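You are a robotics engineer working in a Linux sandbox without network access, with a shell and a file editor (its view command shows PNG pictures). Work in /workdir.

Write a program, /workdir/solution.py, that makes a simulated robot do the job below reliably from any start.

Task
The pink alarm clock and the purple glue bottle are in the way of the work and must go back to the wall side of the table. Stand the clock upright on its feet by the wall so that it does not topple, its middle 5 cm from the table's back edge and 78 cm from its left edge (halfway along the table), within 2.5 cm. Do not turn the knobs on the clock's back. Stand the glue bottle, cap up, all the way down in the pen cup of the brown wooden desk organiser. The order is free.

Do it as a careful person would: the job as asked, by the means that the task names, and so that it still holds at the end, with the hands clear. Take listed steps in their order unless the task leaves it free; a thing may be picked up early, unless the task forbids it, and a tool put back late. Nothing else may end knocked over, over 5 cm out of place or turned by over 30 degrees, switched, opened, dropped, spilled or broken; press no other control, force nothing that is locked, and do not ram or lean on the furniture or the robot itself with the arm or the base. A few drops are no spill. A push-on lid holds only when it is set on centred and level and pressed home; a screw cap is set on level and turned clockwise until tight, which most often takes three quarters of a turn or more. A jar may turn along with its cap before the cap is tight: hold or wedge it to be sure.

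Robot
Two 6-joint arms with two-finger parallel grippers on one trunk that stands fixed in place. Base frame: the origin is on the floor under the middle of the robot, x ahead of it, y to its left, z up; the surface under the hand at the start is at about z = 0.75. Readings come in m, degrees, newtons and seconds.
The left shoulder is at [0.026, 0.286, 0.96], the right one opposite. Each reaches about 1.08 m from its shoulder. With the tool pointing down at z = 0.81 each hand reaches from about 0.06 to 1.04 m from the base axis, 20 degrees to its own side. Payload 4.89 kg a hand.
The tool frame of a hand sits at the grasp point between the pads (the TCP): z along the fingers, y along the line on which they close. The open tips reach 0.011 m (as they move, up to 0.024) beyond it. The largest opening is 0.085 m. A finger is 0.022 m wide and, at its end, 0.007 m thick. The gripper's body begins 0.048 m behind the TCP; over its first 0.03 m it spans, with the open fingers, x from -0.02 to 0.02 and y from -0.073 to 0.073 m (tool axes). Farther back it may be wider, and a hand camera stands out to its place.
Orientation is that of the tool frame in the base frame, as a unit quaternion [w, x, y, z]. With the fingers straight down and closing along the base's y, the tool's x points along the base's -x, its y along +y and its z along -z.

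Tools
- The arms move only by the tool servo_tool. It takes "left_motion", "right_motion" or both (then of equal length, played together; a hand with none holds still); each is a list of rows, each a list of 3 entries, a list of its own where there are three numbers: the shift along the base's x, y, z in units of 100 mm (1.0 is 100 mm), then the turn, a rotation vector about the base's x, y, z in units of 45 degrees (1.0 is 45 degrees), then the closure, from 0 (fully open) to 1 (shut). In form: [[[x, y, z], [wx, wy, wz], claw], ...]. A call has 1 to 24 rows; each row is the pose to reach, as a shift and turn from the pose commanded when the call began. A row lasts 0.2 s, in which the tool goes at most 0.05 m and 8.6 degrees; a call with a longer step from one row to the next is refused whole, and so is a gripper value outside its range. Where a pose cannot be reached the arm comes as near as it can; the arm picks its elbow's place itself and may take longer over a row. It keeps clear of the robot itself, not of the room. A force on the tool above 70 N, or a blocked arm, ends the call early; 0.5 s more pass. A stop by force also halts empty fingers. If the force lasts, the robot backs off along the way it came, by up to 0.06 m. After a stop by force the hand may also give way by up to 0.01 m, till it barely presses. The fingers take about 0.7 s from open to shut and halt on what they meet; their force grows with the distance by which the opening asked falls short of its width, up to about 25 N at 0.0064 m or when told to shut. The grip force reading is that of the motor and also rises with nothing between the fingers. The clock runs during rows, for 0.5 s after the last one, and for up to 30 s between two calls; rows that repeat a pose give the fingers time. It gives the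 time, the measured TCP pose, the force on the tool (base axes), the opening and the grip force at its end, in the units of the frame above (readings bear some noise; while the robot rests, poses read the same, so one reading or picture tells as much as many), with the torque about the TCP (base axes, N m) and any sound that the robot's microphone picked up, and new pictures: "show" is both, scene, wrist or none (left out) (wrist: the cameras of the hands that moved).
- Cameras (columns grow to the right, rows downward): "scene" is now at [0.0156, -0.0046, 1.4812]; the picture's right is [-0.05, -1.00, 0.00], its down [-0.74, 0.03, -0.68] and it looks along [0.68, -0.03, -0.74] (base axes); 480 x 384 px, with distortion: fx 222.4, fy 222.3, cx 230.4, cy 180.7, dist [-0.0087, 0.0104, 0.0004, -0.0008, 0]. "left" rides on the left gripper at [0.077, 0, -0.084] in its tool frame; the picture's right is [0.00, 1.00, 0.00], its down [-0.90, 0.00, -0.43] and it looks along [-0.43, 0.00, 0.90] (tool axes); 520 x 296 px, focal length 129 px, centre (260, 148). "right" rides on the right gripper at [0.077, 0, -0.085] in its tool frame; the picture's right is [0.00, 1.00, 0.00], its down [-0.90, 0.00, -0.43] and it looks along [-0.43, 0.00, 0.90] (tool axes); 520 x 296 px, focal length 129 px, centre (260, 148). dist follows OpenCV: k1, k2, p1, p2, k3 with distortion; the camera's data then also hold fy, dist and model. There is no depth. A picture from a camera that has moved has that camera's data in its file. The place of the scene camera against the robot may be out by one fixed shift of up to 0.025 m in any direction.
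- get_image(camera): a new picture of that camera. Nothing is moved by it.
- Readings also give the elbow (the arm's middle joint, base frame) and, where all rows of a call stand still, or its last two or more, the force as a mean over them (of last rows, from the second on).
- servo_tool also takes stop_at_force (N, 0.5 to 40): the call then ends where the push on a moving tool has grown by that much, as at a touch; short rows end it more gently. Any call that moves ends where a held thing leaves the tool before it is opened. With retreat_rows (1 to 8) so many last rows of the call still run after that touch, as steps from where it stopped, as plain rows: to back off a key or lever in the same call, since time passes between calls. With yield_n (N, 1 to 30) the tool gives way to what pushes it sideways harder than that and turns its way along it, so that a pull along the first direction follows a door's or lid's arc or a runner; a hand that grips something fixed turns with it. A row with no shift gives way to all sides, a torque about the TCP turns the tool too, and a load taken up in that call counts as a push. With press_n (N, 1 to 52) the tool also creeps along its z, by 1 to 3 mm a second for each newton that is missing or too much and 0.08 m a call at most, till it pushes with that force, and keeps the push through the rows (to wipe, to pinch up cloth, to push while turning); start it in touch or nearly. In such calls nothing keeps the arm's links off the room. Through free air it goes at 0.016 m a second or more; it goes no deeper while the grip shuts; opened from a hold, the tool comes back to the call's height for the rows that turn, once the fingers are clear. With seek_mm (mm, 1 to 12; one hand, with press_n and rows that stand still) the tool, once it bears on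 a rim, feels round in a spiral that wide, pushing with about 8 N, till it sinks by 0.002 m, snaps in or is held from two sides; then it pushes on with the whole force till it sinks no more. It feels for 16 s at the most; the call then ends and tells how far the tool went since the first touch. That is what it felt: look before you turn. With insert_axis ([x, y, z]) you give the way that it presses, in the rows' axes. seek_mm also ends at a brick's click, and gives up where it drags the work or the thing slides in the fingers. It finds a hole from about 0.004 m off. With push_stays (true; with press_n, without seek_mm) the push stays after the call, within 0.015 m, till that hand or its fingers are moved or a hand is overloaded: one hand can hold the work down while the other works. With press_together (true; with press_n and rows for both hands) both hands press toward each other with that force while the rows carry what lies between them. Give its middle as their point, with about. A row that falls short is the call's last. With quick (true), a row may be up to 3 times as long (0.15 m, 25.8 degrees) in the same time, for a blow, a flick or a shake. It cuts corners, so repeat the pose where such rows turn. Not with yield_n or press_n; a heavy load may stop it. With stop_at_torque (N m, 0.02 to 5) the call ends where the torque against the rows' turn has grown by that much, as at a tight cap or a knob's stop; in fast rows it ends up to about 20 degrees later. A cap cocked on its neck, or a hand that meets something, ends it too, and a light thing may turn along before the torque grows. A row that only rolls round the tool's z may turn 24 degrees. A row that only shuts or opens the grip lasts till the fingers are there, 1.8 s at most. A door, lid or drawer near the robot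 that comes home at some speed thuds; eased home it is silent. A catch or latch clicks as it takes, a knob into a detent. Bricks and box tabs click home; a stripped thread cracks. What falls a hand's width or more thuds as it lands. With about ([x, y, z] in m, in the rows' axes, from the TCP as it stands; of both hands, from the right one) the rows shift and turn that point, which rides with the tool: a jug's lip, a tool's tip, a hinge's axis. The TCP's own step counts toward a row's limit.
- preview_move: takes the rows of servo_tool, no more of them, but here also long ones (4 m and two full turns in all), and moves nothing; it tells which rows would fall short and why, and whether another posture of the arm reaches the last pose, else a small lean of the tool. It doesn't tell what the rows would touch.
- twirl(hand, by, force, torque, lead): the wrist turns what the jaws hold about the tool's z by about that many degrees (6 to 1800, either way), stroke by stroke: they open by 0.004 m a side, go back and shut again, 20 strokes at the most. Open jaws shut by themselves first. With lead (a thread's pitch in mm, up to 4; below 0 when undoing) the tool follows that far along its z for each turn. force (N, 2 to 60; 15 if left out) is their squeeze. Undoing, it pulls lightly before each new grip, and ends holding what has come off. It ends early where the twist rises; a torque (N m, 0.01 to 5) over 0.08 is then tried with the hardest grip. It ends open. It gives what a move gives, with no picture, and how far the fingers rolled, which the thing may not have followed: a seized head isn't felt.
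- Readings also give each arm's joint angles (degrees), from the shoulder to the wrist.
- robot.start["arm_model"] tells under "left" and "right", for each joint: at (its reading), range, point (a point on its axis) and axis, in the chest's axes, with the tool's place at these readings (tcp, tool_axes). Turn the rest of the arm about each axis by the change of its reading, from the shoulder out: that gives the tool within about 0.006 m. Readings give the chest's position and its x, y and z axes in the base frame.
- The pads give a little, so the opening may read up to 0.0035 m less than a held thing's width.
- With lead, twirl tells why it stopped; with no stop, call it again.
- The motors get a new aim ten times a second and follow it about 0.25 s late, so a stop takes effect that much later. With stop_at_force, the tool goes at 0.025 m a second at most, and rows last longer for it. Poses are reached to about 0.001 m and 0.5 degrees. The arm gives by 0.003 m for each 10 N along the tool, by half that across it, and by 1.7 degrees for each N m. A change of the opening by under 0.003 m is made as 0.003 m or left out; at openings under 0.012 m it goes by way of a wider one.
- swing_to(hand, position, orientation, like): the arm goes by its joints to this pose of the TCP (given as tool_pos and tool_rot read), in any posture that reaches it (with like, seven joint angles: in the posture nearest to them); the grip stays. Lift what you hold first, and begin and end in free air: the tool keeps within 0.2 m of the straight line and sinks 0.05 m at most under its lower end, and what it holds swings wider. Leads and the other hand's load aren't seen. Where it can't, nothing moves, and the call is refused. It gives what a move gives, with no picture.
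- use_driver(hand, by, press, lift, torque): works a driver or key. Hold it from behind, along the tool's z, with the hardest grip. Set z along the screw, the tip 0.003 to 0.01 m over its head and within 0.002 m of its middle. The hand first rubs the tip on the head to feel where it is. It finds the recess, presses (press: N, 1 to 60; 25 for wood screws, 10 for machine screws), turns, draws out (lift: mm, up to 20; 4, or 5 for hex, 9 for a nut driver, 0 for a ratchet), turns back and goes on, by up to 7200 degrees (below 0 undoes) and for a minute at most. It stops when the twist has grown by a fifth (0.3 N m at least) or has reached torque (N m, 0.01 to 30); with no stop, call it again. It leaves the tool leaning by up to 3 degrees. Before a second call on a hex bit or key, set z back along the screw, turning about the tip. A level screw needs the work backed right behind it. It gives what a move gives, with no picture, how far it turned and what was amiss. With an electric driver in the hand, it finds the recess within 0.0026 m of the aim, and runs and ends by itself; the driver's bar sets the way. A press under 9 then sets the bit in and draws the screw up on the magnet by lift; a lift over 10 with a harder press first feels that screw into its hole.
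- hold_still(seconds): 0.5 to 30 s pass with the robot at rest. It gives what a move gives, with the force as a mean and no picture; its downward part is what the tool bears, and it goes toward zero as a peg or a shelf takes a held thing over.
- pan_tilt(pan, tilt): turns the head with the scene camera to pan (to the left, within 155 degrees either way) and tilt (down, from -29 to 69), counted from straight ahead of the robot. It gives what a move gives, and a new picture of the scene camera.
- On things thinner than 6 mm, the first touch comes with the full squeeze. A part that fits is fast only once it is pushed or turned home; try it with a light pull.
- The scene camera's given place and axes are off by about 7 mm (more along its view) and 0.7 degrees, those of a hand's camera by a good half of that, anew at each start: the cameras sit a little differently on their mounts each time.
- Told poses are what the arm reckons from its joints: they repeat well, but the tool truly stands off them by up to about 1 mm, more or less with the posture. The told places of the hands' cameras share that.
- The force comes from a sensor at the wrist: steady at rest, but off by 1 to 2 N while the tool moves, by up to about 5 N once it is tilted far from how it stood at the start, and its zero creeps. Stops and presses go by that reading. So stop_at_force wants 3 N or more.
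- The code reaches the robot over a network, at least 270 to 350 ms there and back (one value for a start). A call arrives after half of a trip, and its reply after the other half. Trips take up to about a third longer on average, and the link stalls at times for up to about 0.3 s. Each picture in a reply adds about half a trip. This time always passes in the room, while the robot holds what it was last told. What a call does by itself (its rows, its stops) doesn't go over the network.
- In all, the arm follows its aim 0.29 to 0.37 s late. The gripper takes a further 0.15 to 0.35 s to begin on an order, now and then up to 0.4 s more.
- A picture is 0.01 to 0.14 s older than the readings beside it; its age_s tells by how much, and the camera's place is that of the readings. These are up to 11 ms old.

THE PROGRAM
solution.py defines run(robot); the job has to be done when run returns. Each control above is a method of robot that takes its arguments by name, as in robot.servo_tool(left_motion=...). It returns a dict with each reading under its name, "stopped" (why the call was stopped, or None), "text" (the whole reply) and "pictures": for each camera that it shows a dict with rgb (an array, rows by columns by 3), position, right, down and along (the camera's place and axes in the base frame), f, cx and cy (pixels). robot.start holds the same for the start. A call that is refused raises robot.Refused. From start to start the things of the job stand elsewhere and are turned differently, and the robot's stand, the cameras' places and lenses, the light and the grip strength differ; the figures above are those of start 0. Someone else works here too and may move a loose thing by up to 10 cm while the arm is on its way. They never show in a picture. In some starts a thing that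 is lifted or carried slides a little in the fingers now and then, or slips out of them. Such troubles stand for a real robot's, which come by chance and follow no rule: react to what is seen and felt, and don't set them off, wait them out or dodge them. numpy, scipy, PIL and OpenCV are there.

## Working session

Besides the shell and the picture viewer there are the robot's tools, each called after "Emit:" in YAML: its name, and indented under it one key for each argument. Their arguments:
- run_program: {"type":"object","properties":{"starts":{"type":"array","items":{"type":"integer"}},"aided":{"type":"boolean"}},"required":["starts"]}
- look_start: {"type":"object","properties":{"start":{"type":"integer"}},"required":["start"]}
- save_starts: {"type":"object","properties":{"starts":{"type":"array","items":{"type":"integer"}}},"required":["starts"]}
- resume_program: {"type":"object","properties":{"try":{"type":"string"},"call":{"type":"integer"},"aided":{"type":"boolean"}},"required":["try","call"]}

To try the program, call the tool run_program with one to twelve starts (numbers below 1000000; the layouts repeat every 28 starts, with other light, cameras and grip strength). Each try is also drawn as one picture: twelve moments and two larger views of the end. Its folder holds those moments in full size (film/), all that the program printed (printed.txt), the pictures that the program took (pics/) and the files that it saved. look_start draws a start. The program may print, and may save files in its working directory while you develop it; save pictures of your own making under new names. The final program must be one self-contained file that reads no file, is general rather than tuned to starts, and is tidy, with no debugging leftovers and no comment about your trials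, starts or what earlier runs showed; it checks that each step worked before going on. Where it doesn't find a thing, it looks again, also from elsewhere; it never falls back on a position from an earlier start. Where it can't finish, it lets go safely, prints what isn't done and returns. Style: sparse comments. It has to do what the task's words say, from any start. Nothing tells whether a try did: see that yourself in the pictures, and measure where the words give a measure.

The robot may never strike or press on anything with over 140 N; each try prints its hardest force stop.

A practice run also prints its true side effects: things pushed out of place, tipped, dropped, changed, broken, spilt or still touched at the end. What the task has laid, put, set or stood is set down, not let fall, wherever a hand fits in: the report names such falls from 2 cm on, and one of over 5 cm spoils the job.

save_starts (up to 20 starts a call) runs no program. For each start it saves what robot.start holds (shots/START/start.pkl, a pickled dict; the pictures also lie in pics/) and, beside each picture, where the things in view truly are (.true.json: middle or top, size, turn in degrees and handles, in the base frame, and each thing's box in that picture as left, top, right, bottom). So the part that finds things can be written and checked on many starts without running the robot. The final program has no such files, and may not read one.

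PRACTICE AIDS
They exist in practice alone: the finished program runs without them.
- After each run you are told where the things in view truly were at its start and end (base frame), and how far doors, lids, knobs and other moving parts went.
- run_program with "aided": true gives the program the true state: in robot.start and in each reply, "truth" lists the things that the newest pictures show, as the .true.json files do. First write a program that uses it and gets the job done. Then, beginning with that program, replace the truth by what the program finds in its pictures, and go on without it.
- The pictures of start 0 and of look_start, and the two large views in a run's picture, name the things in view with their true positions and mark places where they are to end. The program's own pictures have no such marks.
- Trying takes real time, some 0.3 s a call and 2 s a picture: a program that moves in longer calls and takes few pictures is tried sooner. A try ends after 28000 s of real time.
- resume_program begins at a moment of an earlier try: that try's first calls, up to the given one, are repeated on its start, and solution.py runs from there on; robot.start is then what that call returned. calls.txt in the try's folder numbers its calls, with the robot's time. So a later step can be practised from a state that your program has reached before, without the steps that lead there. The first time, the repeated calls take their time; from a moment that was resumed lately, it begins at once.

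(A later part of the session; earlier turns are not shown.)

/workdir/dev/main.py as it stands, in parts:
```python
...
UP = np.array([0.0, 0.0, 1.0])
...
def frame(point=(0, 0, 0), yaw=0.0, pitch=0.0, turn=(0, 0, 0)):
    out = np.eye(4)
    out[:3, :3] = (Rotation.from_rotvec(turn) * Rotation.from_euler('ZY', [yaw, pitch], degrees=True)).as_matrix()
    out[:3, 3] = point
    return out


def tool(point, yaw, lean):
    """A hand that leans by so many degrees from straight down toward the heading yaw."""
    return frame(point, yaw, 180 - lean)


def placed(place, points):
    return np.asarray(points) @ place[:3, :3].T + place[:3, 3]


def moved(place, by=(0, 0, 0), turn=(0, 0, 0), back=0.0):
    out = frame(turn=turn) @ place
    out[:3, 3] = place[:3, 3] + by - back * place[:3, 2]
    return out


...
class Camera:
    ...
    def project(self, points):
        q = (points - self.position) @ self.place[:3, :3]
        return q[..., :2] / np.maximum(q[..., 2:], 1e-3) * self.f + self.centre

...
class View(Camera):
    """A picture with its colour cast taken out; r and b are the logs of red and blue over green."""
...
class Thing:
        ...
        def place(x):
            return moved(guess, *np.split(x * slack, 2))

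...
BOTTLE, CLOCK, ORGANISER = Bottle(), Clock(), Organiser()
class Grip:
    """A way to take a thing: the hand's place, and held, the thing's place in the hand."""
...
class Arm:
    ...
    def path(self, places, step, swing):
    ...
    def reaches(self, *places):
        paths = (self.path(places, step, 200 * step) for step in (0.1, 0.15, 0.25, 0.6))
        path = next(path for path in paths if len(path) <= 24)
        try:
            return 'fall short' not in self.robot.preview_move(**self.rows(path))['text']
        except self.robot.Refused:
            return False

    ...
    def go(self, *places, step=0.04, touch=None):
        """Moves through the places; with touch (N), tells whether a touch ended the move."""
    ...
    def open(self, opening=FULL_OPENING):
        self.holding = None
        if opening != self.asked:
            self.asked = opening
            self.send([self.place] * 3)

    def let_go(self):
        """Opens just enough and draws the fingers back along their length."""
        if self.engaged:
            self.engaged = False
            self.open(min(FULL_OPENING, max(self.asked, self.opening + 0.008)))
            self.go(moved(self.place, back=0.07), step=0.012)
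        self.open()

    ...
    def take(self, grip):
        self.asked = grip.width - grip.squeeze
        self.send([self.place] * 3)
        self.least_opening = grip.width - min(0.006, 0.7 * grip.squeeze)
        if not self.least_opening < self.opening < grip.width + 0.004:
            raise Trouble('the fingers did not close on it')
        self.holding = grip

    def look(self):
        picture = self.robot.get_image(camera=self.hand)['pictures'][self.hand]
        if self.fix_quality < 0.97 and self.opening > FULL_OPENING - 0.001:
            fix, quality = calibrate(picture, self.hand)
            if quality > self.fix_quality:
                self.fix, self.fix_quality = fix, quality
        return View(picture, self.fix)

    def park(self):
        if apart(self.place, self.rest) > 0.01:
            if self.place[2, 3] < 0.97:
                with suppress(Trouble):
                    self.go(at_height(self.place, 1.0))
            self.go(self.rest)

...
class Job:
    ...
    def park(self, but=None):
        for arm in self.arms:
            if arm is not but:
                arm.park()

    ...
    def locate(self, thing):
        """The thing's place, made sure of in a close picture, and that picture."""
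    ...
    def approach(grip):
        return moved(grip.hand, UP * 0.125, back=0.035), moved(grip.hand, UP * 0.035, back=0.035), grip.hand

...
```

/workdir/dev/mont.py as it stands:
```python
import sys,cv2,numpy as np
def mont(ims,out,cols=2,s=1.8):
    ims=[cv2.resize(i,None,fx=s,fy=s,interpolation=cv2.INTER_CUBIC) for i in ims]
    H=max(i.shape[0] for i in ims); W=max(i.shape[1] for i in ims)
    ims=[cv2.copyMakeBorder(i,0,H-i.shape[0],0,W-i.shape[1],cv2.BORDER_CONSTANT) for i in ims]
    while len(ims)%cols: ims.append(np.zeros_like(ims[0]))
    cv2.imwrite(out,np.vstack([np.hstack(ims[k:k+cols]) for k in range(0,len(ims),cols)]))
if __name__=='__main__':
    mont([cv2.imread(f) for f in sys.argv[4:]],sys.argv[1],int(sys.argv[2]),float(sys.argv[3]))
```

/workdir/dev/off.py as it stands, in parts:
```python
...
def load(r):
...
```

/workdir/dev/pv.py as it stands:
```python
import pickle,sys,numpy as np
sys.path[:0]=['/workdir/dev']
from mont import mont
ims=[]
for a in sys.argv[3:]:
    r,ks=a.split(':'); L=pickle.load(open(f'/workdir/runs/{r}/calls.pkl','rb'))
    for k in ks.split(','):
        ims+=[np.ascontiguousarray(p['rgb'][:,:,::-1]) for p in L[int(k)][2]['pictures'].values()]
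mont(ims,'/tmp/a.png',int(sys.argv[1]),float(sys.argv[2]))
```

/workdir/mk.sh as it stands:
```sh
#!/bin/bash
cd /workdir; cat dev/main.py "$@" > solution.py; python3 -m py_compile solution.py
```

Emit:
run_program:
  starts: [8,17,13,6]

```text
start 8: the program ran to its end; ended at 141 s after 76 calls; force stops 0; side effects: none; picture: runs/025_start8/film.png
truly, at the start (base frame, m): alarm clock middle [0.46, -0.291, 0.821], turned -90.0 degrees; work table middle [0.599, -0.08, 0.375], turned -90.0 degrees; glue bottle middle [0.314, 0.107, 0.818], turned -147.0 degrees; organiser pen cup top [0.966, -0.334, 0.754], turned -90.0 degrees; pass tray middle [0.503, -0.397, 0.763], turned -90.0 degrees; flexible wire lead middle [0.575, -0.19, 0.783], turned 122.0 degrees; glue bottle cap middle [0.314, 0.107, 0.88], turned -147.0 degrees; checker power switch middle [0.588, -0.497, 0.791], turned to -12.0 degrees (shut -12.0, open 12.0); flexible wire lead middle [0.601, -0.19, 0.775], turned 135.0 degrees; checker test key middle [0.588, -0.535, 0.794], slid to -0.0 (shut 0.0, open 0.003); banded lead hank middle [0.611, -0.158, 0.769], turned -90.0 degrees; clip checker middle [0.615, -0.535, 0.778], turned -90.0 degrees; flexible wire lead middle [0.541, -0.063, 0.754], turned 80.0 degrees; flexible wire lead middle [0.612, 0.262, 0.754], turned 26.0 degrees; rework tray middle [0.503, -0.577, 0.763], turned -90.0 degrees; stiff wire lead middle [0.695, 0.24, 0.77], turned -11.0 degrees
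truly, at the end (base frame, m): alarm clock middle [0.959, -0.071, 0.821], turned -88.0 degrees; work table middle [0.599, -0.08, 0.375], turned -90.0 degrees; glue bottle middle [0.965, -0.329, 0.822], turned -90.0 degrees; organiser pen cup top [0.966, -0.334, 0.754], turned -90.0 degrees
truly, parts that move: checker power switch turns from -12 (shut) to 12 (open) degrees: -12 at the start, -12 to -12 on the way, -12 at the end; checker test key slides from 0 (shut) to 3 (open) mm: -0 at the start, -0 to -0 on the way, -0 at the end; organiser upper drawer slides from 0 (shut) to 42 (open) mm: 0 at the start, 0 to 0 on the way, 0 at the end; organiser lower drawer slides from 0 (shut) to 42 (open) mm: 0 at the start, 0 to 0 on the way, 0 at the end

start 17: the program ran to its end; ended at 422 s after 343 calls; force stops 0; side effects: none; picture: runs/025_start17/film.png
truly, at the start (base frame, m): alarm clock middle [0.46, -0.041, 0.821], turned -90.0 degrees; work table middle [0.599, 0.17, 0.375], turned -90.0 degrees; glue bottle middle [0.431, 0.284, 0.818], turned 139.0 degrees; organiser pen cup top [0.966, -0.084, 0.754], turned -90.0 degrees; glue bottle cap middle [0.431, 0.284, 0.88], turned 139.0 degrees; checker power switch middle [0.588, -0.247, 0.791], turned to -12.0 degrees (shut -12.0, open 12.0); checker test key middle [0.588, -0.285, 0.794], slid to -0.0 (shut 0.0, open 0.003); flexible wire lead middle [0.678, -0.262, 0.754], turned -178.0 degrees; flexible wire lead middle [0.691, -0.268, 0.754], turned 179.0 degrees; clip checker middle [0.615, -0.285, 0.778], turned -90.0 degrees; flexible wire lead middle [0.73, -0.262, 0.754], turned 173.0 degrees; flexible wire lead middle [0.704, -0.274, 0.754], turned 177.0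 degrees; flexible wire lead middle [0.717, -0.28, 0.754], turned 175.0 degrees; insulating tape roll middle [0.8, -0.29, 0.763], turned -90.0 degrees; retainer clip middle [0.589, 0.269, 0.771], turned 23.0 degrees; retainer clip middle [0.594, 0.253, 0.767], turned -91.0 degrees
truly, at the end (base frame, m): alarm clock middle [0.957, 0.172, 0.821], turned -82.0 degrees; work table middle [0.599, 0.17, 0.375], turned -90.0 degrees; glue bottle middle [0.38, 0.396, 0.765], turned 109.0 degrees; organiser pen cup top [0.966, -0.084, 0.754], turned -90.0 degrees
truly, parts that move: checker power switch turns from -12 (shut) to 12 (open) degrees: -12 at the start, -12 to -12 on the way, -12 at the end; checker test key slides from 0 (shut) to 3 (open) mm: -0 at the start, -0 to -0 on the way, -0 at the end; organiser upper drawer slides from 0 (shut) to 42 (open) mm: 0 at the start, 0 to 0 on the way, 0 at the end; organiser lower drawer slides from 0 (shut) to 42 (open) mm: 0 at the start, 0 to 0 on the way, 0 at the end
standing the glue bottle in the pen cup: it slipped out of the fingers
standing the glue bottle in the pen cup: it slipped out of the fingers
standing the glue bottle in the pen cup: it is out of reach
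standing the glue bottle in the pen cup: it is out of reach
standing the glue bottle in the pen cup: it is out of reach
standing the glue bottle in the pen cup: it slipped out of the fingers
standing the glue bottle in the pen cup: it is out of reach
standing the glue bottle in the pen cup: it is out of reach
Not done: standing the glue bottle in the pen cup (it is out of reach).
standing the alarm clock by the wall: it slipped out of the fingers

start 13: the program ran to its end; ended at 437 s after 300 calls; force stops 0; side effects: glue bottle was dropped, not set down; picture: runs/025_start13/film.png
truly, at the start (base frame, m): alarm clock middle [0.46, -0.041, 0.821], turned -90.0 degrees; work table middle [0.599, 0.17, 0.375], turned -90.0 degrees; glue bottle middle [0.344, 0.128, 0.818], turned -110.0 degrees; organiser pen cup top [0.966, -0.084, 0.754], turned -90.0 degrees; checker test key middle [0.588, -0.285, 0.794], slid to -0.0 (shut 0.0, open 0.003); checker power switch middle [0.588, -0.247, 0.791], turned to -12.0 degrees (shut -12.0, open 12.0); clip checker middle [0.615, -0.285, 0.778], turned -90.0 degrees; flexible wire lead middle [0.678, -0.262, 0.754], turned -178.0 degrees; flexible wire lead middle [0.691, -0.268, 0.754], turned 179.0 degrees; flexible wire lead middle [0.704, -0.274, 0.754], turned 177.0 degrees; flexible wire lead middle [0.717, -0.28, 0.754], turned 175.0 degrees; flexible wire lead middle [0.73, -0.262, 0.754], turned 173.0 degrees; insulating tape roll middle [0.8, -0.29, 0.763], turned -90.0 degrees; smoky storage box middle [0.835, -0.365, 0.825], turned -90.0 degrees; insulating tape roll middle [0.805, -0.357, 0.763], turned -90.0 degrees; rework tray middle [0.503, -0.327, 0.763], turned -90.0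 degrees
truly, at the end (base frame, m): alarm clock middle [0.955, 0.173, 0.821], turned -90.0 degrees; work table middle [0.599, 0.17, 0.375], turned -90.0 degrees; glue bottle middle [0.831, -0.074, 0.789], turned 61.0 degrees; organiser pen cup top [0.968, -0.085, 0.754], turned -91.0 degrees
truly, parts that move: checker test key slides from 0 (shut) to 3 (open) mm: -0 at the start, -0 to -0 on the way, -0 at the end; checker power switch turns from -12 (shut) to 12 (open) degrees: -12 at the start, -12 to -12 on the way, -12 at the end; organiser upper drawer slides from 0 (shut) to 42 (open) mm: 0 at the start, 0 to 0.3 on the way, 0.3 at the end; organiser lower drawer slides from 0 (shut) to 42 (open) mm: 0 at the start, 0 to 0.2 on the way, 0.2 at the end
standing the glue bottle in the pen cup: it slipped out of the fingers
standing the glue bottle in the pen cup: it slipped out of the fingers
standing the glue bottle in the pen cup: it slipped out of the fingers
standing the glue bottle in the pen cup: it slipped out of the fingers
standing the glue bottle in the pen cup: it slipped out of the fingers
standing the glue bottle in the pen cup: it is out of reach
standing the glue bottle in the pen cup: it is out of reach
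standing the glue bottle in the pen cup: it is out of reach
Not done: standing the glue bottle in the pen cup (it is out of reach).
standing the alarm clock by the wall: it slipped out of the fingers

start 6: the program ran to its end; ended at 302 s after 168 calls; force stops 0; side effects: none; picture: runs/025_start6/film.png
truly, at the start (base frame, m): alarm clock middle [0.46, -0.091, 0.821], turned -90.0 degrees; work table middle [0.599, 0.12, 0.375], turned -90.0 degrees; glue bottle middle [0.276, 0.215, 0.818], turned 32.0 degrees; organiser pen cup top [0.966, -0.134, 0.754], turned -90.0 degrees; stiff wire lead middle [0.74, 0.382, 0.769], turned -173.0 degrees; stiff wire lead middle [0.741, 0.396, 0.765], turned 159.0 degrees; stiff wire lead middle [0.695, 0.44, 0.77], turned -11.0 degrees; stiff wire lead middle [0.715, 0.421, 0.766], turned -35.0 degrees; stiff wire lead middle [0.727, 0.436, 0.772], turned -168.0 degrees; stiff wire lead middle [0.707, 0.449, 0.77], turned -167.0 degrees; stiff wire lead middle [0.694, 0.466, 0.775], turned -179.0 degrees; stiff wire lead middle [0.714, 0.438, 0.762], turned 31.0 degrees; stiff wire lead middle [0.695, 0.45, 0.764], turned 18.0 degrees; stiff wire lead middle [0.677, 0.453, 0.763], turned 20.0 degrees; stiff wire lead middle [0.732, 0.453, 0.767], turned -10.0 degrees; stiff wire lead middle [0.745, 0.424, 0.761], turned 7.0 degrees
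truly, at the end (base frame, m): alarm clock middle [0.954, 0.126, 0.821], turned -86.0 degrees; work table middle [0.599, 0.12, 0.375], turned -90.0 degrees; glue bottle middle [0.966, -0.128, 0.822], turned 76.0 degrees; organiser pen cup top [0.966, -0.134, 0.754], turned -90.0 degrees
truly, parts that move: checker power switch turns from -12 (shut) to 12 (open) degrees: -12 at the start, -12 to -12 on the way, -12 at the end; checker test key slides from 0 (shut) to 3 (open) mm: -0 at the start, -0 to -0 on the way, -0 at the end; organiser upper drawer slides from 0 (shut) to 42 (open) mm: 0 at the start, 0 to 0 on the way, 0 at the end; organiser lower drawer slides from 0 (shut) to 42 (open) mm: 0 at the start, 0 to 0 on the way, 0 at the end
standing the glue bottle in the pen cup: it slipped out of the fingers
standing the glue bottle in the pen cup: it slipped out of the fingers
standing the alarm clock by the wall: it slipped out of the fingers
standing the alarm clock by the wall: it slipped out of the fingers
```

```bash
cd /workdir; cat > dev/slips.py <<'E'
import pickle,sys,re,numpy as np
for r in sys.argv[1:]:
    L=pickle.load(open(r+'/calls.pkl','rb')); print(r)
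    held=None
    for k,(n,a,x) in enumerate(L):
        if n!='servo_tool' or isinstance(x,str): continue
        h='left' if 'left_motion' in a else 'right'; c=a[h+'_motion'][0][2]; op=x[h+'_opening']
        closed=c>0.99 or 0.05<c<0.1
        if closed and held is None and np.abs(np.array([m[0] for m in a[h+'_motion']])).max()<1e-6:
            held=dict(t=x['time_s'],p=np.array(x[h+'_tool_pos']),op=op,f=x[h+'_gripper_force'],k=k,name='B' if c>.9 else 'C')
        elif held and closed and ('left the tool' in (x['stopped'] or '') or op<held['op']-0.003):
            d=np.array(x[h+'_tool_pos'])-held['p']
            print('  %s call %d op %.4f f %.1f  SLIP at call %d after %.1f s, moved %s  %s'%(held['name'],held['k'],held['op'],held['f'],k,x['time_s']-held['t'],np.round(d,3),re.findall(r'row \d+|heard.*',x['text']))); held=None
        elif held and not closed:
            print('  %s call %d op %.4f f %.1f  ok %.1f s'%(held['name'],held['k'],held['op'],held['f'],x['time_s']-held['t'])); held=None
E
python3 dev/slips.py runs/025_start{8,17,13,6} runs/022_start8; grep "search the glue\|plan" runs/025_start17/notes.txt | cut -c1-120; grep "search the glue\|plan" runs/025_start13/notes.txt | cut -c1-120 | tail -22
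```

```text
runs/025_start8
  B call 27 op 0.0308 f 41.4  ok 24.2 s
  C call 62 op 0.0824 f 15.7  ok 17.0 s
runs/025_start17
  B call 28 op 0.0300 f 33.3  SLIP at call 29 after 1.9 s, moved [ 0.    -0.     0.126]  ['heard: thud', 'row 6']
  B call 68 op 0.0300 f 33.6  SLIP at call 69 after 1.8 s, moved [0.001 0.    0.106]  ['row 5']
  B call 211 op 0.0288 f 33.7  SLIP at call 212 after 3.0 s, moved [ 0.002 -0.002  0.241]  ['heard: thud, thud', 'row 11']
  C call 304 op 0.0824 f 9.5  SLIP at call 305 after 1.7 s, moved [0.001 0.001 0.078]  ['row 4']
  C call 322 op 0.0824 f 9.5  ok 29.9 s
runs/025_start13
  B call 31 op 0.0308 f 43.5  SLIP at call 32 after 1.7 s, moved [-0.001 -0.     0.092]  ['row 4']
  B call 58 op 0.0308 f 43.7  SLIP at call 59 after 1.8 s, moved [0.    0.    0.102]  ['row 5']
  B call 85 op 0.0300 f 43.9  SLIP at call 87 after 4.7 s, moved [ 0.185 -0.068  0.169]  ['heard: thud, thud', 'row 7']
  B call 111 op 0.0300 f 43.5  SLIP at call 112 after 1.9 s, moved [-0.  -0.   0.1]  ['row 5']
  B call 137 op 0.0304 f 43.6  SLIP at call 142 after 13.2 s, moved [ 0.459 -0.265  0.258]  ['heard: thud', 'row 1']
  C call 268 op 0.0824 f 12.5  SLIP at call 269 after 1.6 s, moved [-0.    -0.001  0.079]  ['row 4']
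  C call 286 op 0.0820 f 12.3  ok 17.4 s
runs/025_start6
  B call 27 op 0.0299 f 25.9  SLIP at call 29 after 5.0 s, moved [ 0.284 -0.145  0.169]  ['heard: thud, thud', 'row 10']
  B call 52 op 0.0299 f 26.1  SLIP at call 53 after 1.7 s, moved [ 0.    -0.001  0.1  ]  ['row 5']
  B call 83 op 0.0299 f 25.9  SLIP at call 88 after 13.0 s, moved [ 0.554 -0.14   0.24 ]  []
  C call 119 op 0.0824 f 12.1  SLIP at call 120 after 1.6 s, moved [ 0.    -0.001  0.079]  ['row 4']
runs/022_start8
  B call 29 op 0.0304 f 41.5  SLIP at call 30 after 1.8 s, moved [-0.     0.     0.128]  ['row 6']
  B call 54 op 0.0300 f 41.7  SLIP at call 55 after 2.1 s, moved [0.001 0.001 0.158]  ['heard: thud', 'row 7']
  B call 79 op 0.0304 f 41.9  ok 22.5 s
  C call 118 op 0.0824 f 15.8  ok 12.0 s
  C call 139 op 0.0824 f 16.1  ok 14.8 s
   search the glue bottle [0.4333 0.2942 0.818 ] yaw 0.3 tilt 0.0
   search the glue bottle [0.4312 0.2832 0.818 ] yaw -0.5 tilt 0.0
   plan right [0.4228 0.2785 0.8665] yaw 29.5 tilt 135.0
   search the glue bottle [0.4317 0.2838 0.818 ] yaw 0.2 tilt 0.0
   search the glue bottle [0.3552 0.2888 0.7655] yaw -176.5 tilt 92.2
   search the glue bottle [0.3556 0.2784 0.7665] yaw -175.9 tilt 89.2
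   plan right [0.3106 0.2693 0.7776] yaw -176.4 tilt 136.1
   search the glue bottle [0.3557 0.2797 0.7661] yaw -175.4 tilt 90.1
   search the glue bottle [0.3542 0.319  0.7659] yaw -170.8 tilt 93.0
   search the glue bottle [0.3543 0.3084 0.7673] yaw -170.1 tilt 91.0
   search the glue bottle [0.3544 0.3192 0.7657] yaw -170.7 tilt 92.6
   search the glue bottle [0.3545 0.3081 0.767 ] yaw -170.5 tilt 89.7
   search the glue bottle [0.3539 0.3191 0.7656] yaw -170.5 tilt 92.2
   search the glue bottle [0.3542 0.3083 0.767 ] yaw -170.4 tilt 90.0
   search the glue bottle [0.3541 0.3186 0.7659] yaw -170.5 tilt 92.3
   search the glue bottle [0.3548 0.3085 0.7668] yaw -170.3 tilt 90.0
   plan right [0.3108 0.2949 0.7772] yaw -170.3 tilt 135.2
   search the glue bottle [0.3551 0.3096 0.7664] yaw -169.6 tilt 89.1
   search the glue bottle [0.3811 0.4088 0.7654] yaw -161.0 tilt 92.7
   search the glue bottle [0.3825 0.396  0.7672] yaw -160.9 tilt 89.2
   search the glue bottle [0.3811 0.4086 0.7656] yaw -161.2 tilt 92.3
   search the glue bottle [0.3824 0.396  0.7672] yaw -161.1 tilt 89.5
   plan left [ 0.4617 -0.0409  0.8365] yaw -1.3 tilt 130.0
   plan left [ 0.4575 -0.0278  0.8365] yaw 20.8 tilt 130.0
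   plan right [0.3449 0.1423 0.8665] yaw -14.9 tilt 135.0
   search the glue bottle [0.3538 0.1394 0.818 ] yaw -1.3 tilt 0.0
   search the glue bottle [0.3533 0.1592 0.818 ] yaw -0.0 tilt 0.0
   search the glue bottle [0.3528 0.1417 0.818 ] yaw -0.1 tilt 0.0
   plan right [0.3436 0.1442 0.8665] yaw -15.1 tilt 135.0
   search the glue bottle [0.3523 0.1415 0.818 ] yaw -1.6 tilt 0.0
   search the glue bottle [0.4382 0.1758 0.7657] yaw 113.4 tilt 91.3
   search the glue bottle [0.4378 0.1582 0.7671] yaw 114.8 tilt 89.5
   plan right [0.4175 0.2022 0.7778] yaw 114.8 tilt 135.5
   search the glue bottle [0.438  0.1581 0.7667] yaw 115.0 tilt 90.6
   search the glue bottle [0.4595 0.1789 0.7657] yaw 118.1 tilt 89.5
   search the glue bottle [0.4584 0.1623 0.7676] yaw 118.4 tilt 90.3
   plan right [0.4353 0.205  0.7777] yaw 118.4 tilt 134.7
   search the glue bottle [0.4589 0.1621 0.7672] yaw 119.0 tilt 92.7
   search the glue bottle [ 0.8193 -0.0486  0.7652] yaw 159.4 tilt 93.8
   search the glue bottle [ 0.839  -0.0748  0.7675] yaw -19.1 tilt 85.6
   search the glue bottle [ 0.831  -0.0539  0.7638] yaw 164.5 tilt 88.5
   search the glue bottle [ 0.8386 -0.075   0.7682] yaw -19.5 tilt 85.0
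   search the glue bottle [ 0.8313 -0.0543  0.7639] yaw 164.6 tilt 88.3
   search the glue bottle [ 0.8377 -0.0746  0.768 ] yaw -18.8 tilt 86.9
   plan left [ 0.4616 -0.0414  0.8365] yaw -2.5 tilt 130.0
   plan left [ 0.4683 -0.0465  0.8364] yaw -7.9 tilt 130.0
```

```bash
cd /workdir; cat dev/slip.py | head -80
```

```text
exec(open('/workdir/dev/motion.py').read())
def run(robot):
    r = Arm(robot, 'right'); r.go([0.62, -0.6, 1.1, 0, 10, 0])
    a = Arm(robot, 'left')
    T = {}
    def look(tag, c='left'):
        r = robot.get_image(camera=c)
        T.update(([t for t in r['truth'] if t['name'] == 'alarm clock'] + [{}])[0])
        note('   ', tag, T['centre'], T['yaw'], T['tilt'], a.opening, a.reply['left_gripper_force'])
    a.go([0.62, 0.3, 1.1, 0, 10, 0], [0.55, 0.0, 1.1, 0, 30, 0]); look('first', 'scene'); look('first')
    home = np.array(T['centre'][:2])
    for attempt in range(14):
        if T['tilt'] > 10: break
        yaw = T['yaw'] + 90; r = np.radians(yaw)
        g = np.r_[T['centre'][0] + DX * np.cos(r), T['centre'][1] + DX * np.sin(r), 0.811 + DZ, yaw, PITCH, 0]
        try:
            if attempt == 0: a.go(shifted(g, UP * 0.12, 0.06))
            a.go(shifted(g, UP * 0.0, 0.06)); a.go(g, step=0.01); a.grip(1 - OPEN / 0.085)
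            a.go(shifted(g, UP * 0.08), step=0.02); look('lift')
            e = np.r_[home, g[2], 0, PITCH, 0]
            a.go(shifted(e, UP * 0.012))
            a.go(shifted(e, UP * -0.003), touch=4)
            a.grip(0)
        except Trouble as e:
            look('LOST'); a.grip(0); robot.hold_still(seconds=1); look('LOST')
        a.go(shifted(a.pose, back=0.06)); look('back')
```

```bash
cd /workdir; cat > dev/x_slip.py <<'E'

def run(robot):
    job = Job(robot); job.park(); arm = job.arms[1]; arm.look()
    f = open('notes.txt', 'a')
    def truth(cam):
        r = robot.get_image(camera=cam); T = {t['name']: t for t in r['truth']}
        return T.get('glue bottle'), T.get('glue bottle cap')
    t, _ = truth('scene')
    yaw = 90 if t['centre'][1] > 0.2 and t['centre'][0] < .35 else 30 if t['centre'][1] > 0.2 else -15 if t['centre'][0] > .33 else -80
    GR = {'deep': (0.012, -0.005, 0.03), 'low': (0.008, 0.030, 0.03), 'cap': (0.008, 0.054, 0.0156)}
    first = True
    for i in range(15):
        name = list(GR)[i % 3]; x, z, w = GR[name]
        if t is None or t['tilt'] > 10: break
        p = frame(t['centre'][:2] + [0.818], yaw)
        g = Grip(p, moved(tool([x, 0, z], 0, 45), back=0.022), w, w, 0)
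        try:
            if first: arm.go(job.approach(g)[0]); first = False
            arm.open(0.055); arm.go(*job.approach(g)[1:], step=0.02); arm.engaged = True; arm.take(g)
            z0 = arm.place[2, 3]
            arm.go(moved(g.hand, UP * 0.165), step=0.025)
            t1, c1 = truth('right'); s1 = (t1['centre'][2] - t['centre'][2]) - (arm.place[2, 3] - z0)
            arm.go(moved(g.hand, UP * 0.2), moved(g.hand, UP * 0.14), moved(g.hand, UP * 0.165), step=0.008)
            t2, c2 = truth('right'); s2 = (t2['centre'][2] - t['centre'][2]) - (arm.place[2, 3] - z0)
            print(name, 'op %.4f slide %.0f %.0f tilt %s %s cap %.3f %s' % (arm.opening, s1 * 1000, s2 * 1000, t1['tilt'], t2['tilt'], c2['centre'][2] - t2['centre'][2] if c2 else 0, c2 and c2['yaw'] - t2['yaw']), file=f, flush=True)
            arm.go(moved(g.hand, UP * 0.03)); arm.go(moved(g.hand, UP * -0.01), step=0.004, touch=4)
            arm.let_go()
        except Trouble as e:
            print(name, 'LOST', e, 'at %.3f' % (arm.place[2, 3] - g.hand[2, 3]), file=f, flush=True)
            arm.engaged = False; arm.open(); robot.hold_still(seconds=1); first = True
        t, _ = truth('right')
E
./mk.sh dev/x_slip.py
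```

```text
(no output)
```

Emit:
run_program:
  starts: [13,17,6]
  aided: true

```text
start 13: the program ran to its end; ended at 127 s after 66 calls; force stops 0; side effects: none; picture: runs/026_start13/film.png
truly, at the start (base frame, m): alarm clock middle [0.46, -0.041, 0.821], turned -90.0 degrees; work table middle [0.599, 0.17, 0.375], turned -90.0 degrees; glue bottle middle [0.344, 0.128, 0.818], turned -110.0 degrees; organiser pen cup top [0.966, -0.084, 0.754], turned -90.0 degrees; checker test key middle [0.588, -0.285, 0.794], slid to -0.0 (shut 0.0, open 0.003); checker power switch middle [0.588, -0.247, 0.791], turned to -12.0 degrees (shut -12.0, open 12.0); clip checker middle [0.615, -0.285, 0.778], turned -90.0 degrees; flexible wire lead middle [0.678, -0.262, 0.754], turned -178.0 degrees; flexible wire lead middle [0.691, -0.268, 0.754], turned 179.0 degrees; flexible wire lead middle [0.704, -0.274, 0.754], turned 177.0 degrees; flexible wire lead middle [0.717, -0.28, 0.754], turned 175.0 degrees; flexible wire lead middle [0.73, -0.262, 0.754], turned 173.0 degrees; insulating tape roll middle [0.8, -0.29, 0.763], turned -90.0 degrees; smoky storage box middle [0.835, -0.365, 0.825], turned -90.0 degrees; insulating tape roll middle [0.805, -0.357, 0.763], turned -90.0 degrees; rework tray middle [0.503, -0.327, 0.763], turned -90.0 degrees
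truly, at the end (base frame, m): alarm clock middle [0.46, -0.041, 0.821], turned -90.0 degrees; work table middle [0.599, 0.17, 0.375], turned -90.0 degrees; glue bottle middle [0.298, 0.055, 0.765], turned 128.0 degrees; organiser pen cup top [0.966, -0.084, 0.754], turned -90.0 degrees; glue bottle cap middle [0.25, 0.018, 0.765], turned 128.0 degrees; clock alarm knob middle [0.483, -0.025, 0.813], turned to -0.0 degrees (shut 0.0, open 360.0); flexible wire lead middle [0.541, 0.186, 0.754], turned 80.0 degrees; banded lead hank middle [0.611, 0.092, 0.769], turned -90.0 degrees; flexible wire lead middle [0.575, 0.06, 0.783], turned 122.0 degrees; flexible wire lead middle [0.601, 0.06, 0.775], turned 135.0 degrees; pass tray middle [0.503, -0.147, 0.763], turned -90.0 degrees
truly, parts that move: checker test key slides from 0 (shut) to 3 (open) mm: -0 at the start, -0 to -0 on the way, -0 at the end; checker power switch turns from -12 (shut) to 12 (open) degrees: -12 at the start, -12 to -12 on the way, -12 at the end; clock alarm knob turns from 0 (shut) to 360 (open) degrees: -0 at the start, -0 to -0 on the way, -0 at the end

start 17: the program ran to its end; ended at 174 s after 85 calls; force stops 0; side effects: none; picture: runs/026_start17/film.png
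truly, at the start (base frame, m): alarm clock middle [0.46, -0.041, 0.821], turned -90.0 degrees; work table middle [0.599, 0.17, 0.375], turned -90.0 degrees; glue bottle middle [0.431, 0.284, 0.818], turned 139.0 degrees; organiser pen cup top [0.966, -0.084, 0.754], turned -90.0 degrees; glue bottle cap middle [0.431, 0.284, 0.88], turned 139.0 degrees; checker power switch middle [0.588, -0.247, 0.791], turned to -12.0 degrees (shut -12.0, open 12.0); checker test key middle [0.588, -0.285, 0.794], slid to -0.0 (shut 0.0, open 0.003); flexible wire lead middle [0.678, -0.262, 0.754], turned -178.0 degrees; flexible wire lead middle [0.691, -0.268, 0.754], turned 179.0 degrees; clip checker middle [0.615, -0.285, 0.778], turned -90.0 degrees; flexible wire lead middle [0.73, -0.262, 0.754], turned 173.0 degrees; flexible wire lead middle [0.704, -0.274, 0.754], turned 177.0 degrees; flexible wire lead middle [0.717, -0.28, 0.754], turned 175.0 degrees; insulating tape roll middle [0.8, -0.29, 0.763], turned -90.0 degrees; retainer clip middle [0.589, 0.269, 0.771], turned 23.0 degrees; retainer clip middle [0.594, 0.253, 0.767], turned -91.0 degrees
truly, at the end (base frame, m): alarm clock middle [0.46, -0.041, 0.821], turned -90.0 degrees; work table middle [0.599, 0.17, 0.375], turned -90.0 degrees; glue bottle middle [0.412, 0.377, 0.765], turned -167.0 degrees; organiser pen cup top [0.966, -0.084, 0.754], turned -90.0 degrees; glue bottle cap middle [0.398, 0.436, 0.765], turned -167.0 degrees; flexible wire lead middle [0.541, 0.186, 0.754], turned 80.0 degrees; banded lead hank middle [0.611, 0.092, 0.769], turned -90.0 degrees; flexible wire lead middle [0.575, 0.06, 0.783], turned 122.0 degrees; flexible wire lead middle [0.601, 0.06, 0.775], turned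 135.0 degrees; clock alarm knob middle [0.483, -0.025, 0.813], turned to -0.0 degrees (shut 0.0, open 360.0); flexible wire lead middle [0.612, 0.512, 0.754], turned 26.0 degrees; flexible wire lead middle [0.589, 0.544, 0.754], turned 1.0 degrees; flexible wire lead middle [0.616, 0.53, 0.754], turned -141.0 degrees; flexible wire lead middle [0.618, 0.547, 0.754], turned 34.0 degrees; stiff wire lead middle [0.695, 0.49, 0.77], turned -11.0 degrees; flexible wire lead middle [0.624, 0.565, 0.754], turned 27.0 degrees
truly, parts that move: checker power switch turns from -12 (shut) to 12 (open) degrees: -12 at the start, -12 to -12 on the way, -12 at the end; checker test key slides from 0 (shut) to 3 (open) mm: -0 at the start, -0 to -0 on the way, -0 at the end; clock alarm knob turns from 0 (shut) to 360 (open) degrees: -0 at the start, -0 to -0 on the way, -0 at the end

start 6: the program ran to its end; ended at 180 s after 93 calls; force stops 0; side effects: none; picture: runs/026_start6/film.png
truly, at the start (base frame, m): alarm clock middle [0.46, -0.091, 0.821], turned -90.0 degrees; work table middle [0.599, 0.12, 0.375], turned -90.0 degrees; glue bottle middle [0.276, 0.215, 0.818], turned 32.0 degrees; organiser pen cup top [0.966, -0.134, 0.754], turned -90.0 degrees; stiff wire lead middle [0.74, 0.382, 0.769], turned -173.0 degrees; stiff wire lead middle [0.741, 0.396, 0.765], turned 159.0 degrees; stiff wire lead middle [0.695, 0.44, 0.77], turned -11.0 degrees; stiff wire lead middle [0.715, 0.421, 0.766], turned -35.0 degrees; stiff wire lead middle [0.727, 0.436, 0.772], turned -168.0 degrees; stiff wire lead middle [0.707, 0.449, 0.77], turned -167.0 degrees; stiff wire lead middle [0.694, 0.466, 0.775], turned -179.0 degrees; stiff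 wire lead middle [0.714, 0.438, 0.762], turned 31.0 degrees; stiff wire lead middle [0.695, 0.45, 0.764], turned 18.0 degrees; stiff wire lead middle [0.677, 0.453, 0.763], turned 20.0 degrees; stiff wire lead middle [0.732, 0.453, 0.767], turned -10.0 degrees; stiff wire lead middle [0.745, 0.424, 0.761], turned 7.0 degrees
truly, at the end (base frame, m): alarm clock middle [0.46, -0.091, 0.821], turned -90.0 degrees; work table middle [0.599, 0.12, 0.375], turned -90.0 degrees; glue bottle middle [0.321, 0.291, 0.765], turned -47.0 degrees; organiser pen cup top [0.966, -0.134, 0.754], turned -90.0 degrees; glue bottle cap middle [0.365, 0.333, 0.765], turned -47.0 degrees; flexible wire lead middle [0.541, 0.136, 0.754], turned 80.0 degrees; retainer clip middle [0.575, 0.204, 0.762], turned 101.0 degrees; retainer clip middle [0.575, 0.2, 0.756], turned 127.0 degrees; retainer clip middle [0.589, 0.219, 0.771], turned 23.0 degrees; retainer clip middle [0.575, 0.199, 0.752], turned 30.0 degrees; retainer clip middle [0.583, 0.187, 0.762], turned -78.0 degrees; retainer clip middle [0.586, 0.221, 0.764], turned 73.0 degrees; retainer clip middle [0.588, 0.217, 0.767], turned -1.0 degrees; retainer clip middle [0.587, 0.199, 0.758], turned 124.0 degrees; retainer clip middle [0.594, 0.203, 0.767], turned -91.0 degrees; retainer clip middle [0.593, 0.207, 0.763], turned -56.0 degrees
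truly, parts that move: checker power switch turns from -12 (shut) to 12 (open) degrees: -12 at the start, -12 to -12 on the way, -12 at the end; checker test key slides from 0 (shut) to 3 (open) mm: -0 at the start, -0 to -0 on the way, -0 at the end
```

```bash
cd /workdir; tail -n 30 runs/026_*/notes.txt; ./mk.sh dev/hook.py
```

```text
==> runs/026_start13/notes.txt <==
deep op 0.0308 slide 1 1 tilt 0 1 cap 0.061 0.0
deep LOST the arm could not finish a move at 0.033
low op 0.0304 slide 1 1 tilt 1 1 cap 0.061 0.0
low LOST it slipped out of the fingers at 0.029
cap LOST it slipped out of the fingers at 0.101
deep op 0.0304 slide 2 1 tilt 0 0 cap 0.061 0.0
deep LOST the arm could not finish a move at 0.030
low op 0.0308 slide -0 -0 tilt 0 0 cap 0.062 0.0
low LOST it slipped out of the fingers at 0.045

==> runs/026_start17/notes.txt <==
deep op 0.0300 slide 1 0 tilt 1 1 cap 0.062 0.0
low op 0.0300 slide 0 0 tilt 1 0 cap 0.061 0.0
cap op 0.0159 slide 0 0 tilt 1 0 cap 0.061 0.0
deep op 0.0300 slide 0 1 tilt 0 0 cap 0.061 0.0
low op 0.0300 slide 1 1 tilt 0 1 cap 0.062 0.0
cap LOST it slipped out of the fingers at 0.113
deep LOST it slipped out of the fingers at 0.165

==> runs/026_start6/notes.txt <==
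deep op 0.0307 slide 1 1 tilt 1 0 cap 0.061 0.0
low LOST it slipped out of the fingers at 0.107
cap op 0.0169 slide 1 1 tilt 1 1 cap 0.061 0.0
deep op 0.0296 slide -18 -19 tilt 8 8 cap 0.061 0.0
low op 0.0299 slide -0 0 tilt 0 0 cap 0.061 0.0
cap op 0.0169 slide 1 1 tilt 0 1 cap 0.061 0.0
deep LOST it slipped out of the fingers at 0.136
low LOST it slipped out of the fingers at 0.113
```

```bash
cd /workdir; awk '/^13[5-9] |^14[0-4] /,/^145 /' runs/025_start13/notes.txt | cut -c1-200 | head -24; echo; awk '/^8[2-9] /,/^95 /' runs/025_start6/notes.txt | cut -c1-200 | head -22; python3 dev/pv.py 2 1.2 025_start13:136,140,142 2>/dev/null || true; grep -n "get_image" runs/025_start13/notes.txt | sed -n '20,34p'
```

```text
135 servo right 240.7 [0.434, 0.2046, 0.7782] [-1.5, 3.8, 0.5] 0.0548  
136 get_image {'camera': 'right'} 
   fit the glue bottle [0.4589 0.1632 0.7671] yaw 119.3 tilt 93.0 q 0.82 moved [ 0.2  0.9 -0.8] [-0.6 -2.   0.4]
137 servo right 243.4 [0.4341, 0.2046, 0.7778] [-1.4, 3.5, 1.0] 0.0304  
138 servo right 246.5 [0.4345, 0.2051, 1.0354] [-1.6, 3.2, -0.8] 0.0304  
139 servo right 252.3 [0.6741, 0.0652, 1.0357] [-1.0, -0.9, 0.1] 0.03  
140 servo right 255.1 [0.8895, -0.0596, 1.0354] [-1.5, 1.8, 0.0] 0.03  
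141 get_image {'camera': 'right'} 
   search the desk organiser [ 0.9663 -0.1314  0.7963] yaw -0.0 tilt 0.0
142 servo right 256.6 [0.8936, -0.0606, 1.0354] [-1.5, 1.7, 0.9] 0.0 stopped in row 1 (right hand): the held thing left the tool; the comma ['heard: thud']
143 servo right 258.6 [0.8937, -0.0606, 1.0354] [-2.1, 1.2, 0.6] 0.008  
144 servo right 260.7 [0.8461, -0.0477, 1.0844] [-1.7, 1.4, 0.6] 0.008  
145 servo right 263.2 [0.846, -0.0478, 1.0846] [-1.8, 1.3, 0.9] 0.0848  

82 get_image {'camera': 'right'} 
   fit the glue bottle [0.4432 0.042  0.7674] yaw -142.1 tilt 88.4 q 0.95 moved [ 0.8  0.5 -1.3] [ 0.2  0.1 -0.3]
83 servo right 141.6 [0.4029, 0.0141, 0.779] [0.5, 0.7, -2.0] 0.0299  
84 servo right 144.7 [0.4029, 0.0139, 1.0361] [1.0, 0.8, -2.8] 0.0299  
85 servo right 150.4 [0.7378, -0.0709, 1.0356] [0.0, -0.9, -3.3] 0.0273  
86 servo right 152.3 [0.8909, -0.1099, 1.0347] [0.0, 0.3, -2.1] 0.0273  
87 get_image {'camera': 'right'} 
   search the desk organiser [ 0.9663 -0.1808  0.7961] yaw -0.0 tilt 0.0
88 servo right 154.6 [0.9572, -0.1264, 1.0189] [0.5, 0.2, -2.3] 0.0265  
89 get_image {'camera': 'right'} 
   fit the glue bottle [ 0.9717 -0.1296  0.9664] yaw -16.5 tilt 1.8 q 0.91 moved [ 5.2 -0.7 -3.9] [ 1.   1.5 -1.4]
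   fit the desk organiser [ 0.966  -0.1807  0.7962] yaw 0.0 tilt 0.1 q 0.78 moved [-0.3  0.1  0.1] [-0.   0.   0.1]
90 servo right 156.2 [0.9524, -0.126, 1.014] [1.1, -0.7, -2.1] 0.0265  
91 servo right 162.0 [0.951, -0.1255, 0.8938] [1.2, -0.6, -3.3] 0.0265  
92 servo right 163.3 [0.9509, -0.1252, 0.8893] [0.8, 0.2, -2.5] 0.0265  
93 servo right 165.9 [0.9512, -0.1253, 0.8735] [1.1, 0.3, -1.2] 0.0265 stopped in row 9 (right hand): the force on the tool changed by as muc 
   lower gap -0.0007
94 servo right 167.9 [0.9512, -0.1254, 0.8734] [0.4, 0.6, -2.1] 0.0351  
95 servo right 170.1 [0.9018, -0.1133, 0.9212] [0.6, 0.3, -3.1] 0.0351  
126:100 get_image {'camera': 'left'} 
132:105 get_image {'camera': 'right'} 
136:108 get_image {'camera': 'right'} 
140:110 get_image {'camera': 'right'} 
152:121 get_image {'camera': 'right'} 
159:126 get_image {'camera': 'left'} 
165:131 get_image {'camera': 'right'} 
169:134 get_image {'camera': 'right'} 
173:136 get_image {'camera': 'right'} 
179:141 get_image {'camera': 'right'} 
189:150 get_image {'camera': 'right'} 
196:155 get_image {'camera': 'right'} 
226:184 get_image {'camera': 'right'} 
233:189 get_image {'camera': 'right'} 
263:218 get_image {'camera': 'right'} 
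```

```bash
cd /workdir; grep -n "get_image\|organiser" runs/025_start8/notes.txt | head -20; python3 - <<'E'
import sys,pickle,numpy as np,cv2
sys.path[:0]=['dev']
from main import *
from mont import mont
L=pickle.load(open('runs/025_start8/calls.pkl','rb'))
ims=[]
for k,(n,a,r) in enumerate(L):
    if n=='get_image' and a['camera']=='right' and r['right_tool_pos'][0]>.75:
        p=r['pictures']['right']; v=View(p); c=v.project(np.array([.966,-.334,.85])); half=0.085*v.f/np.linalg.norm(v.position-[.966,-.334,.85]); s=240/half
        A=np.array([[-s,0,240+s*c[0]],[0,-s,240+s*c[1]]]); im=cv2.warpAffine(p['rgb'][:,:,::-1].copy(),A,(480,480),flags=cv2.INTER_CUBIC)
        ims.append(np.uint8(255*(im/255)**.7)); print(k,v.position)
mont(ims,'/tmp/a.png',4,0.8)
E
```

```text
3:3 get_image {'camera': 'left'} 
5:4 get_image {'camera': 'right'} 
10:8 get_image {'camera': 'right'} 
14:   search the desk organiser [ 0.9492 -0.3715  0.796 ] yaw 0.4 tilt 0.0
16:13 get_image {'camera': 'right'} 
17:   search the desk organiser [ 0.9647 -0.3818  0.7957] yaw 0.3 tilt 0.0
23:18 get_image {'camera': 'right'} 
27:21 get_image {'camera': 'right'} 
31:24 get_image {'camera': 'right'} 
35:26 get_image {'camera': 'right'} 
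40:30 get_image {'camera': 'right'} 
41:   search the desk organiser [ 0.9647 -0.3815  0.796 ] yaw -0.2 tilt 0.0
43:32 get_image {'camera': 'right'} 
45:   fit the desk organiser [ 0.9643 -0.3812  0.796 ] yaw -0.1 tilt 0.1 q 0.79 moved [-0.4  0.3  0. ] [-0.   0.   0.1]
54:40 get_image {'camera': 'right'} 
59:45 get_image {'camera': 'left'} 
62:48 get_image {'camera': 'left'} 
69:53 get_image {'camera': 'right'} 
74:57 get_image {'camera': 'left'} 
77:59 get_image {'camera': 'left'} Traceback (most recent call last):
  File "<stdin>", line 8, in <module>
KeyError: 'right_tool_pos'
```

View /tmp/a.png

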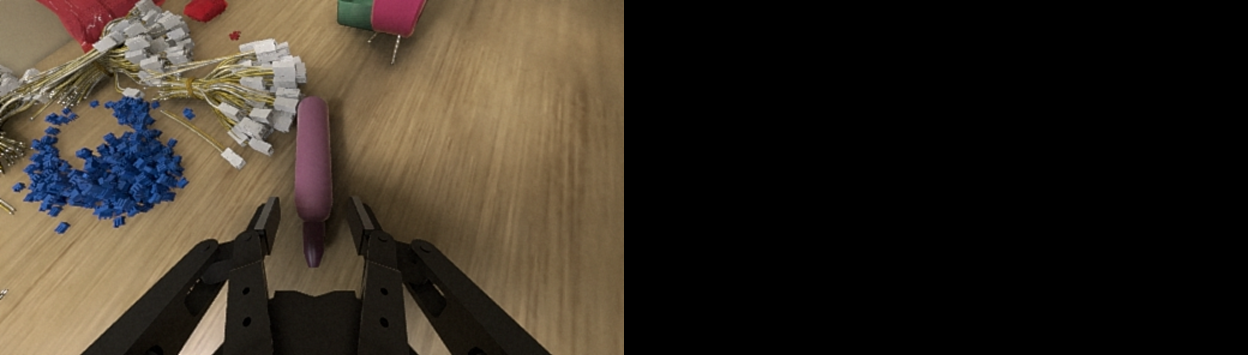

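```bash
cd /workdir; cat > dev/x_cup.py <<'E'

def run(robot):
    import pickle
    job = Job(robot); job.park(); arm = job.arms[1]; arm.look()
    org, _ = job.locate(ORGANISER); c = placed(org, ORGANISER.cup_floor); out = []
    for p, yaw, lean in (((-.0, 0, .185), 0, 25), ((-.03, 0, .17), 0, 45), ((-.015, .015, .17), -45, 45), ((-.015, -.015, .17), 45, 45), ((-.06, 0, .13), 0, 60)):
        h = tool(c + p, yaw, lean)
        if arm.reaches(h):
            arm.go(h, step=.02); r = robot.get_image(camera='right'); out.append((r['pictures']['right'], arm.fix, r['truth'], org))
    pickle.dump(out, open('cup.pkl', 'wb')); job.park()
E
./mk.sh dev/x_cup.py
```

```text
(no output)
```

Emit:
run_program:
  starts: [9]
  aided: true

```text
start 9: the program ran to its end; ended at 35 s after 24 calls; force stops 0; side effects: none; picture: runs/027_start9/film.png
truly, at the start (base frame, m): alarm clock middle [0.46, -0.091, 0.821], turned -90.0 degrees; work table middle [0.599, 0.12, 0.375], turned -90.0 degrees; glue bottle middle [0.365, 0.145, 0.818], turned 1.0 degrees; organiser pen cup top [0.966, -0.134, 0.754], turned -90.0 degrees; checker power switch middle [0.588, -0.297, 0.791], turned to -12.0 degrees (shut -12.0, open 12.0); checker test key middle [0.588, -0.335, 0.794], slid to -0.0 (shut 0.0, open 0.003); alarm switch middle [0.482, -0.086, 0.831], slid to 0.0 (shut 0.0, open 0.009); clip checker middle [0.615, -0.335, 0.778], turned -90.0 degrees; pass tray middle [0.503, -0.197, 0.763], turned -90.0 degrees; clock alarm knob middle [0.483, -0.075, 0.813], turned to -0.0 degrees (shut 0.0, open 360.0); flexible wire lead middle [0.678, -0.312, 0.754], turned -178.0 degrees; rework tray middle [0.503, -0.377, 0.763], turned -90.0 degrees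; flexible wire lead middle [0.691, -0.318, 0.754], turned 179.0 degrees; flexible wire lead middle [0.612, 0.462, 0.754], turned 26.0 degrees; stiff wire lead middle [0.74, 0.382, 0.769], turned -173.0 degrees; glue bottle cap middle [0.365, 0.145, 0.88], turned 1.0 degrees
truly, at the end (base frame, m): alarm clock middle [0.46, -0.091, 0.821], turned -90.0 degrees; work table middle [0.599, 0.12, 0.375], turned -90.0 degrees; glue bottle middle [0.365, 0.145, 0.818], turned 1.0 degrees; organiser pen cup top [0.966, -0.134, 0.754], turned -90.0 degrees
truly, parts that move: checker power switch turns from -12 (shut) to 12 (open) degrees: -12 at the start, -12 to -12 on the way, -12 at the end; checker test key slides from 0 (shut) to 3 (open) mm: -0 at the start, -0 to -0 on the way, -0 at the end; alarm switch slides from 0 (shut) to 9 (open) mm: 0 at the start, 0 to 0 on the way, 0 at the end; clock alarm knob turns from 0 (shut) to 360 (open) degrees: -0 at the start, -0 to -0 on the way, -0 at the end; organiser upper drawer slides from 0 (shut) to 42 (open) mm: 0 at the start, 0 to 0 on the way, 0 at the end; organiser lower drawer slides from 0 (shut) to 42 (open) mm: 0 at the start, 0 to 0 on the way, 0 at the end
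```

```bash
cd /workdir; ./mk.sh dev/hook.py; cat > dev/cupv.py <<'E'
import sys,pickle,numpy as np,cv2
sys.path[:0]=['dev']
from main import *
from mont import mont
O=pickle.load(open('runs/027_start9/cup.pkl','rb')); ims=[]; C=np.array([.966,-.134,.85]); AS=[]; VS=[]
for p,fix,T,org in O:
    v=View(p,fix); c=v.project(C); half=0.07*v.f/np.linalg.norm(v.position-C); s=250/half
    A=np.array([[-s,0,250+s*c[0]],[0,-s,250+s*c[1]]]); im=cv2.warpAffine(p['rgb'][:,:,::-1].copy(),A,(500,500),flags=cv2.INTER_CUBIC)
    im=np.uint8(255*(im/255)**.65); AS.append(A); VS.append(v)
    for dx in(-.026,.026):
        for dy in(-.024,.024): cv2.circle(im,tuple((A@np.r_[v.project(C+[dx,dy,-.0075]),1]).astype(int)),2,(0,255,0),-1)
    ims.append(im)
if __name__=='__main__':
    print({t['name'] for o in O for t in o[2] if 'lead' not in t['name']}); print([t for t in O[0][2] if 'pen' in t['name'] or 'mark' in t['name']])
    mont(ims,'/tmp/a.png',3,1)
E
python3 dev/cupv.py
```

```text
{'big bag of terminal locks', 'alarm clock', 'glue bottle', 'organiser lower drawer', 'pink marker', 'small bag of terminal locks', 'knotted bag of clips', 'desk organiser', 'organiser pen cup', 'organiser upper drawer', 'work table', 'ballpoint pen', 'insulating tape roll'}
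[{'name': 'organiser pen cup', 'top': [0.966, -0.134, 0.754], 'size': [0.044, 0.048], 'yaw': -90.0}, {'name': 'pink marker', 'centre': [0.983, -0.15, 0.819], 'size': [0.015, 0.014, 0.13], 'yaw': -90.0, 'tilt': 0, 'foot_top_z': [0.754, 0.884]}, {'name': 'ballpoint pen', 'centre': [0.946, -0.144, 0.82], 'size': [0.008, 0.008, 0.141], 'yaw': -90.0, 'tilt': 24, 'foot_top_z': [0.754, 0.886]}]
```

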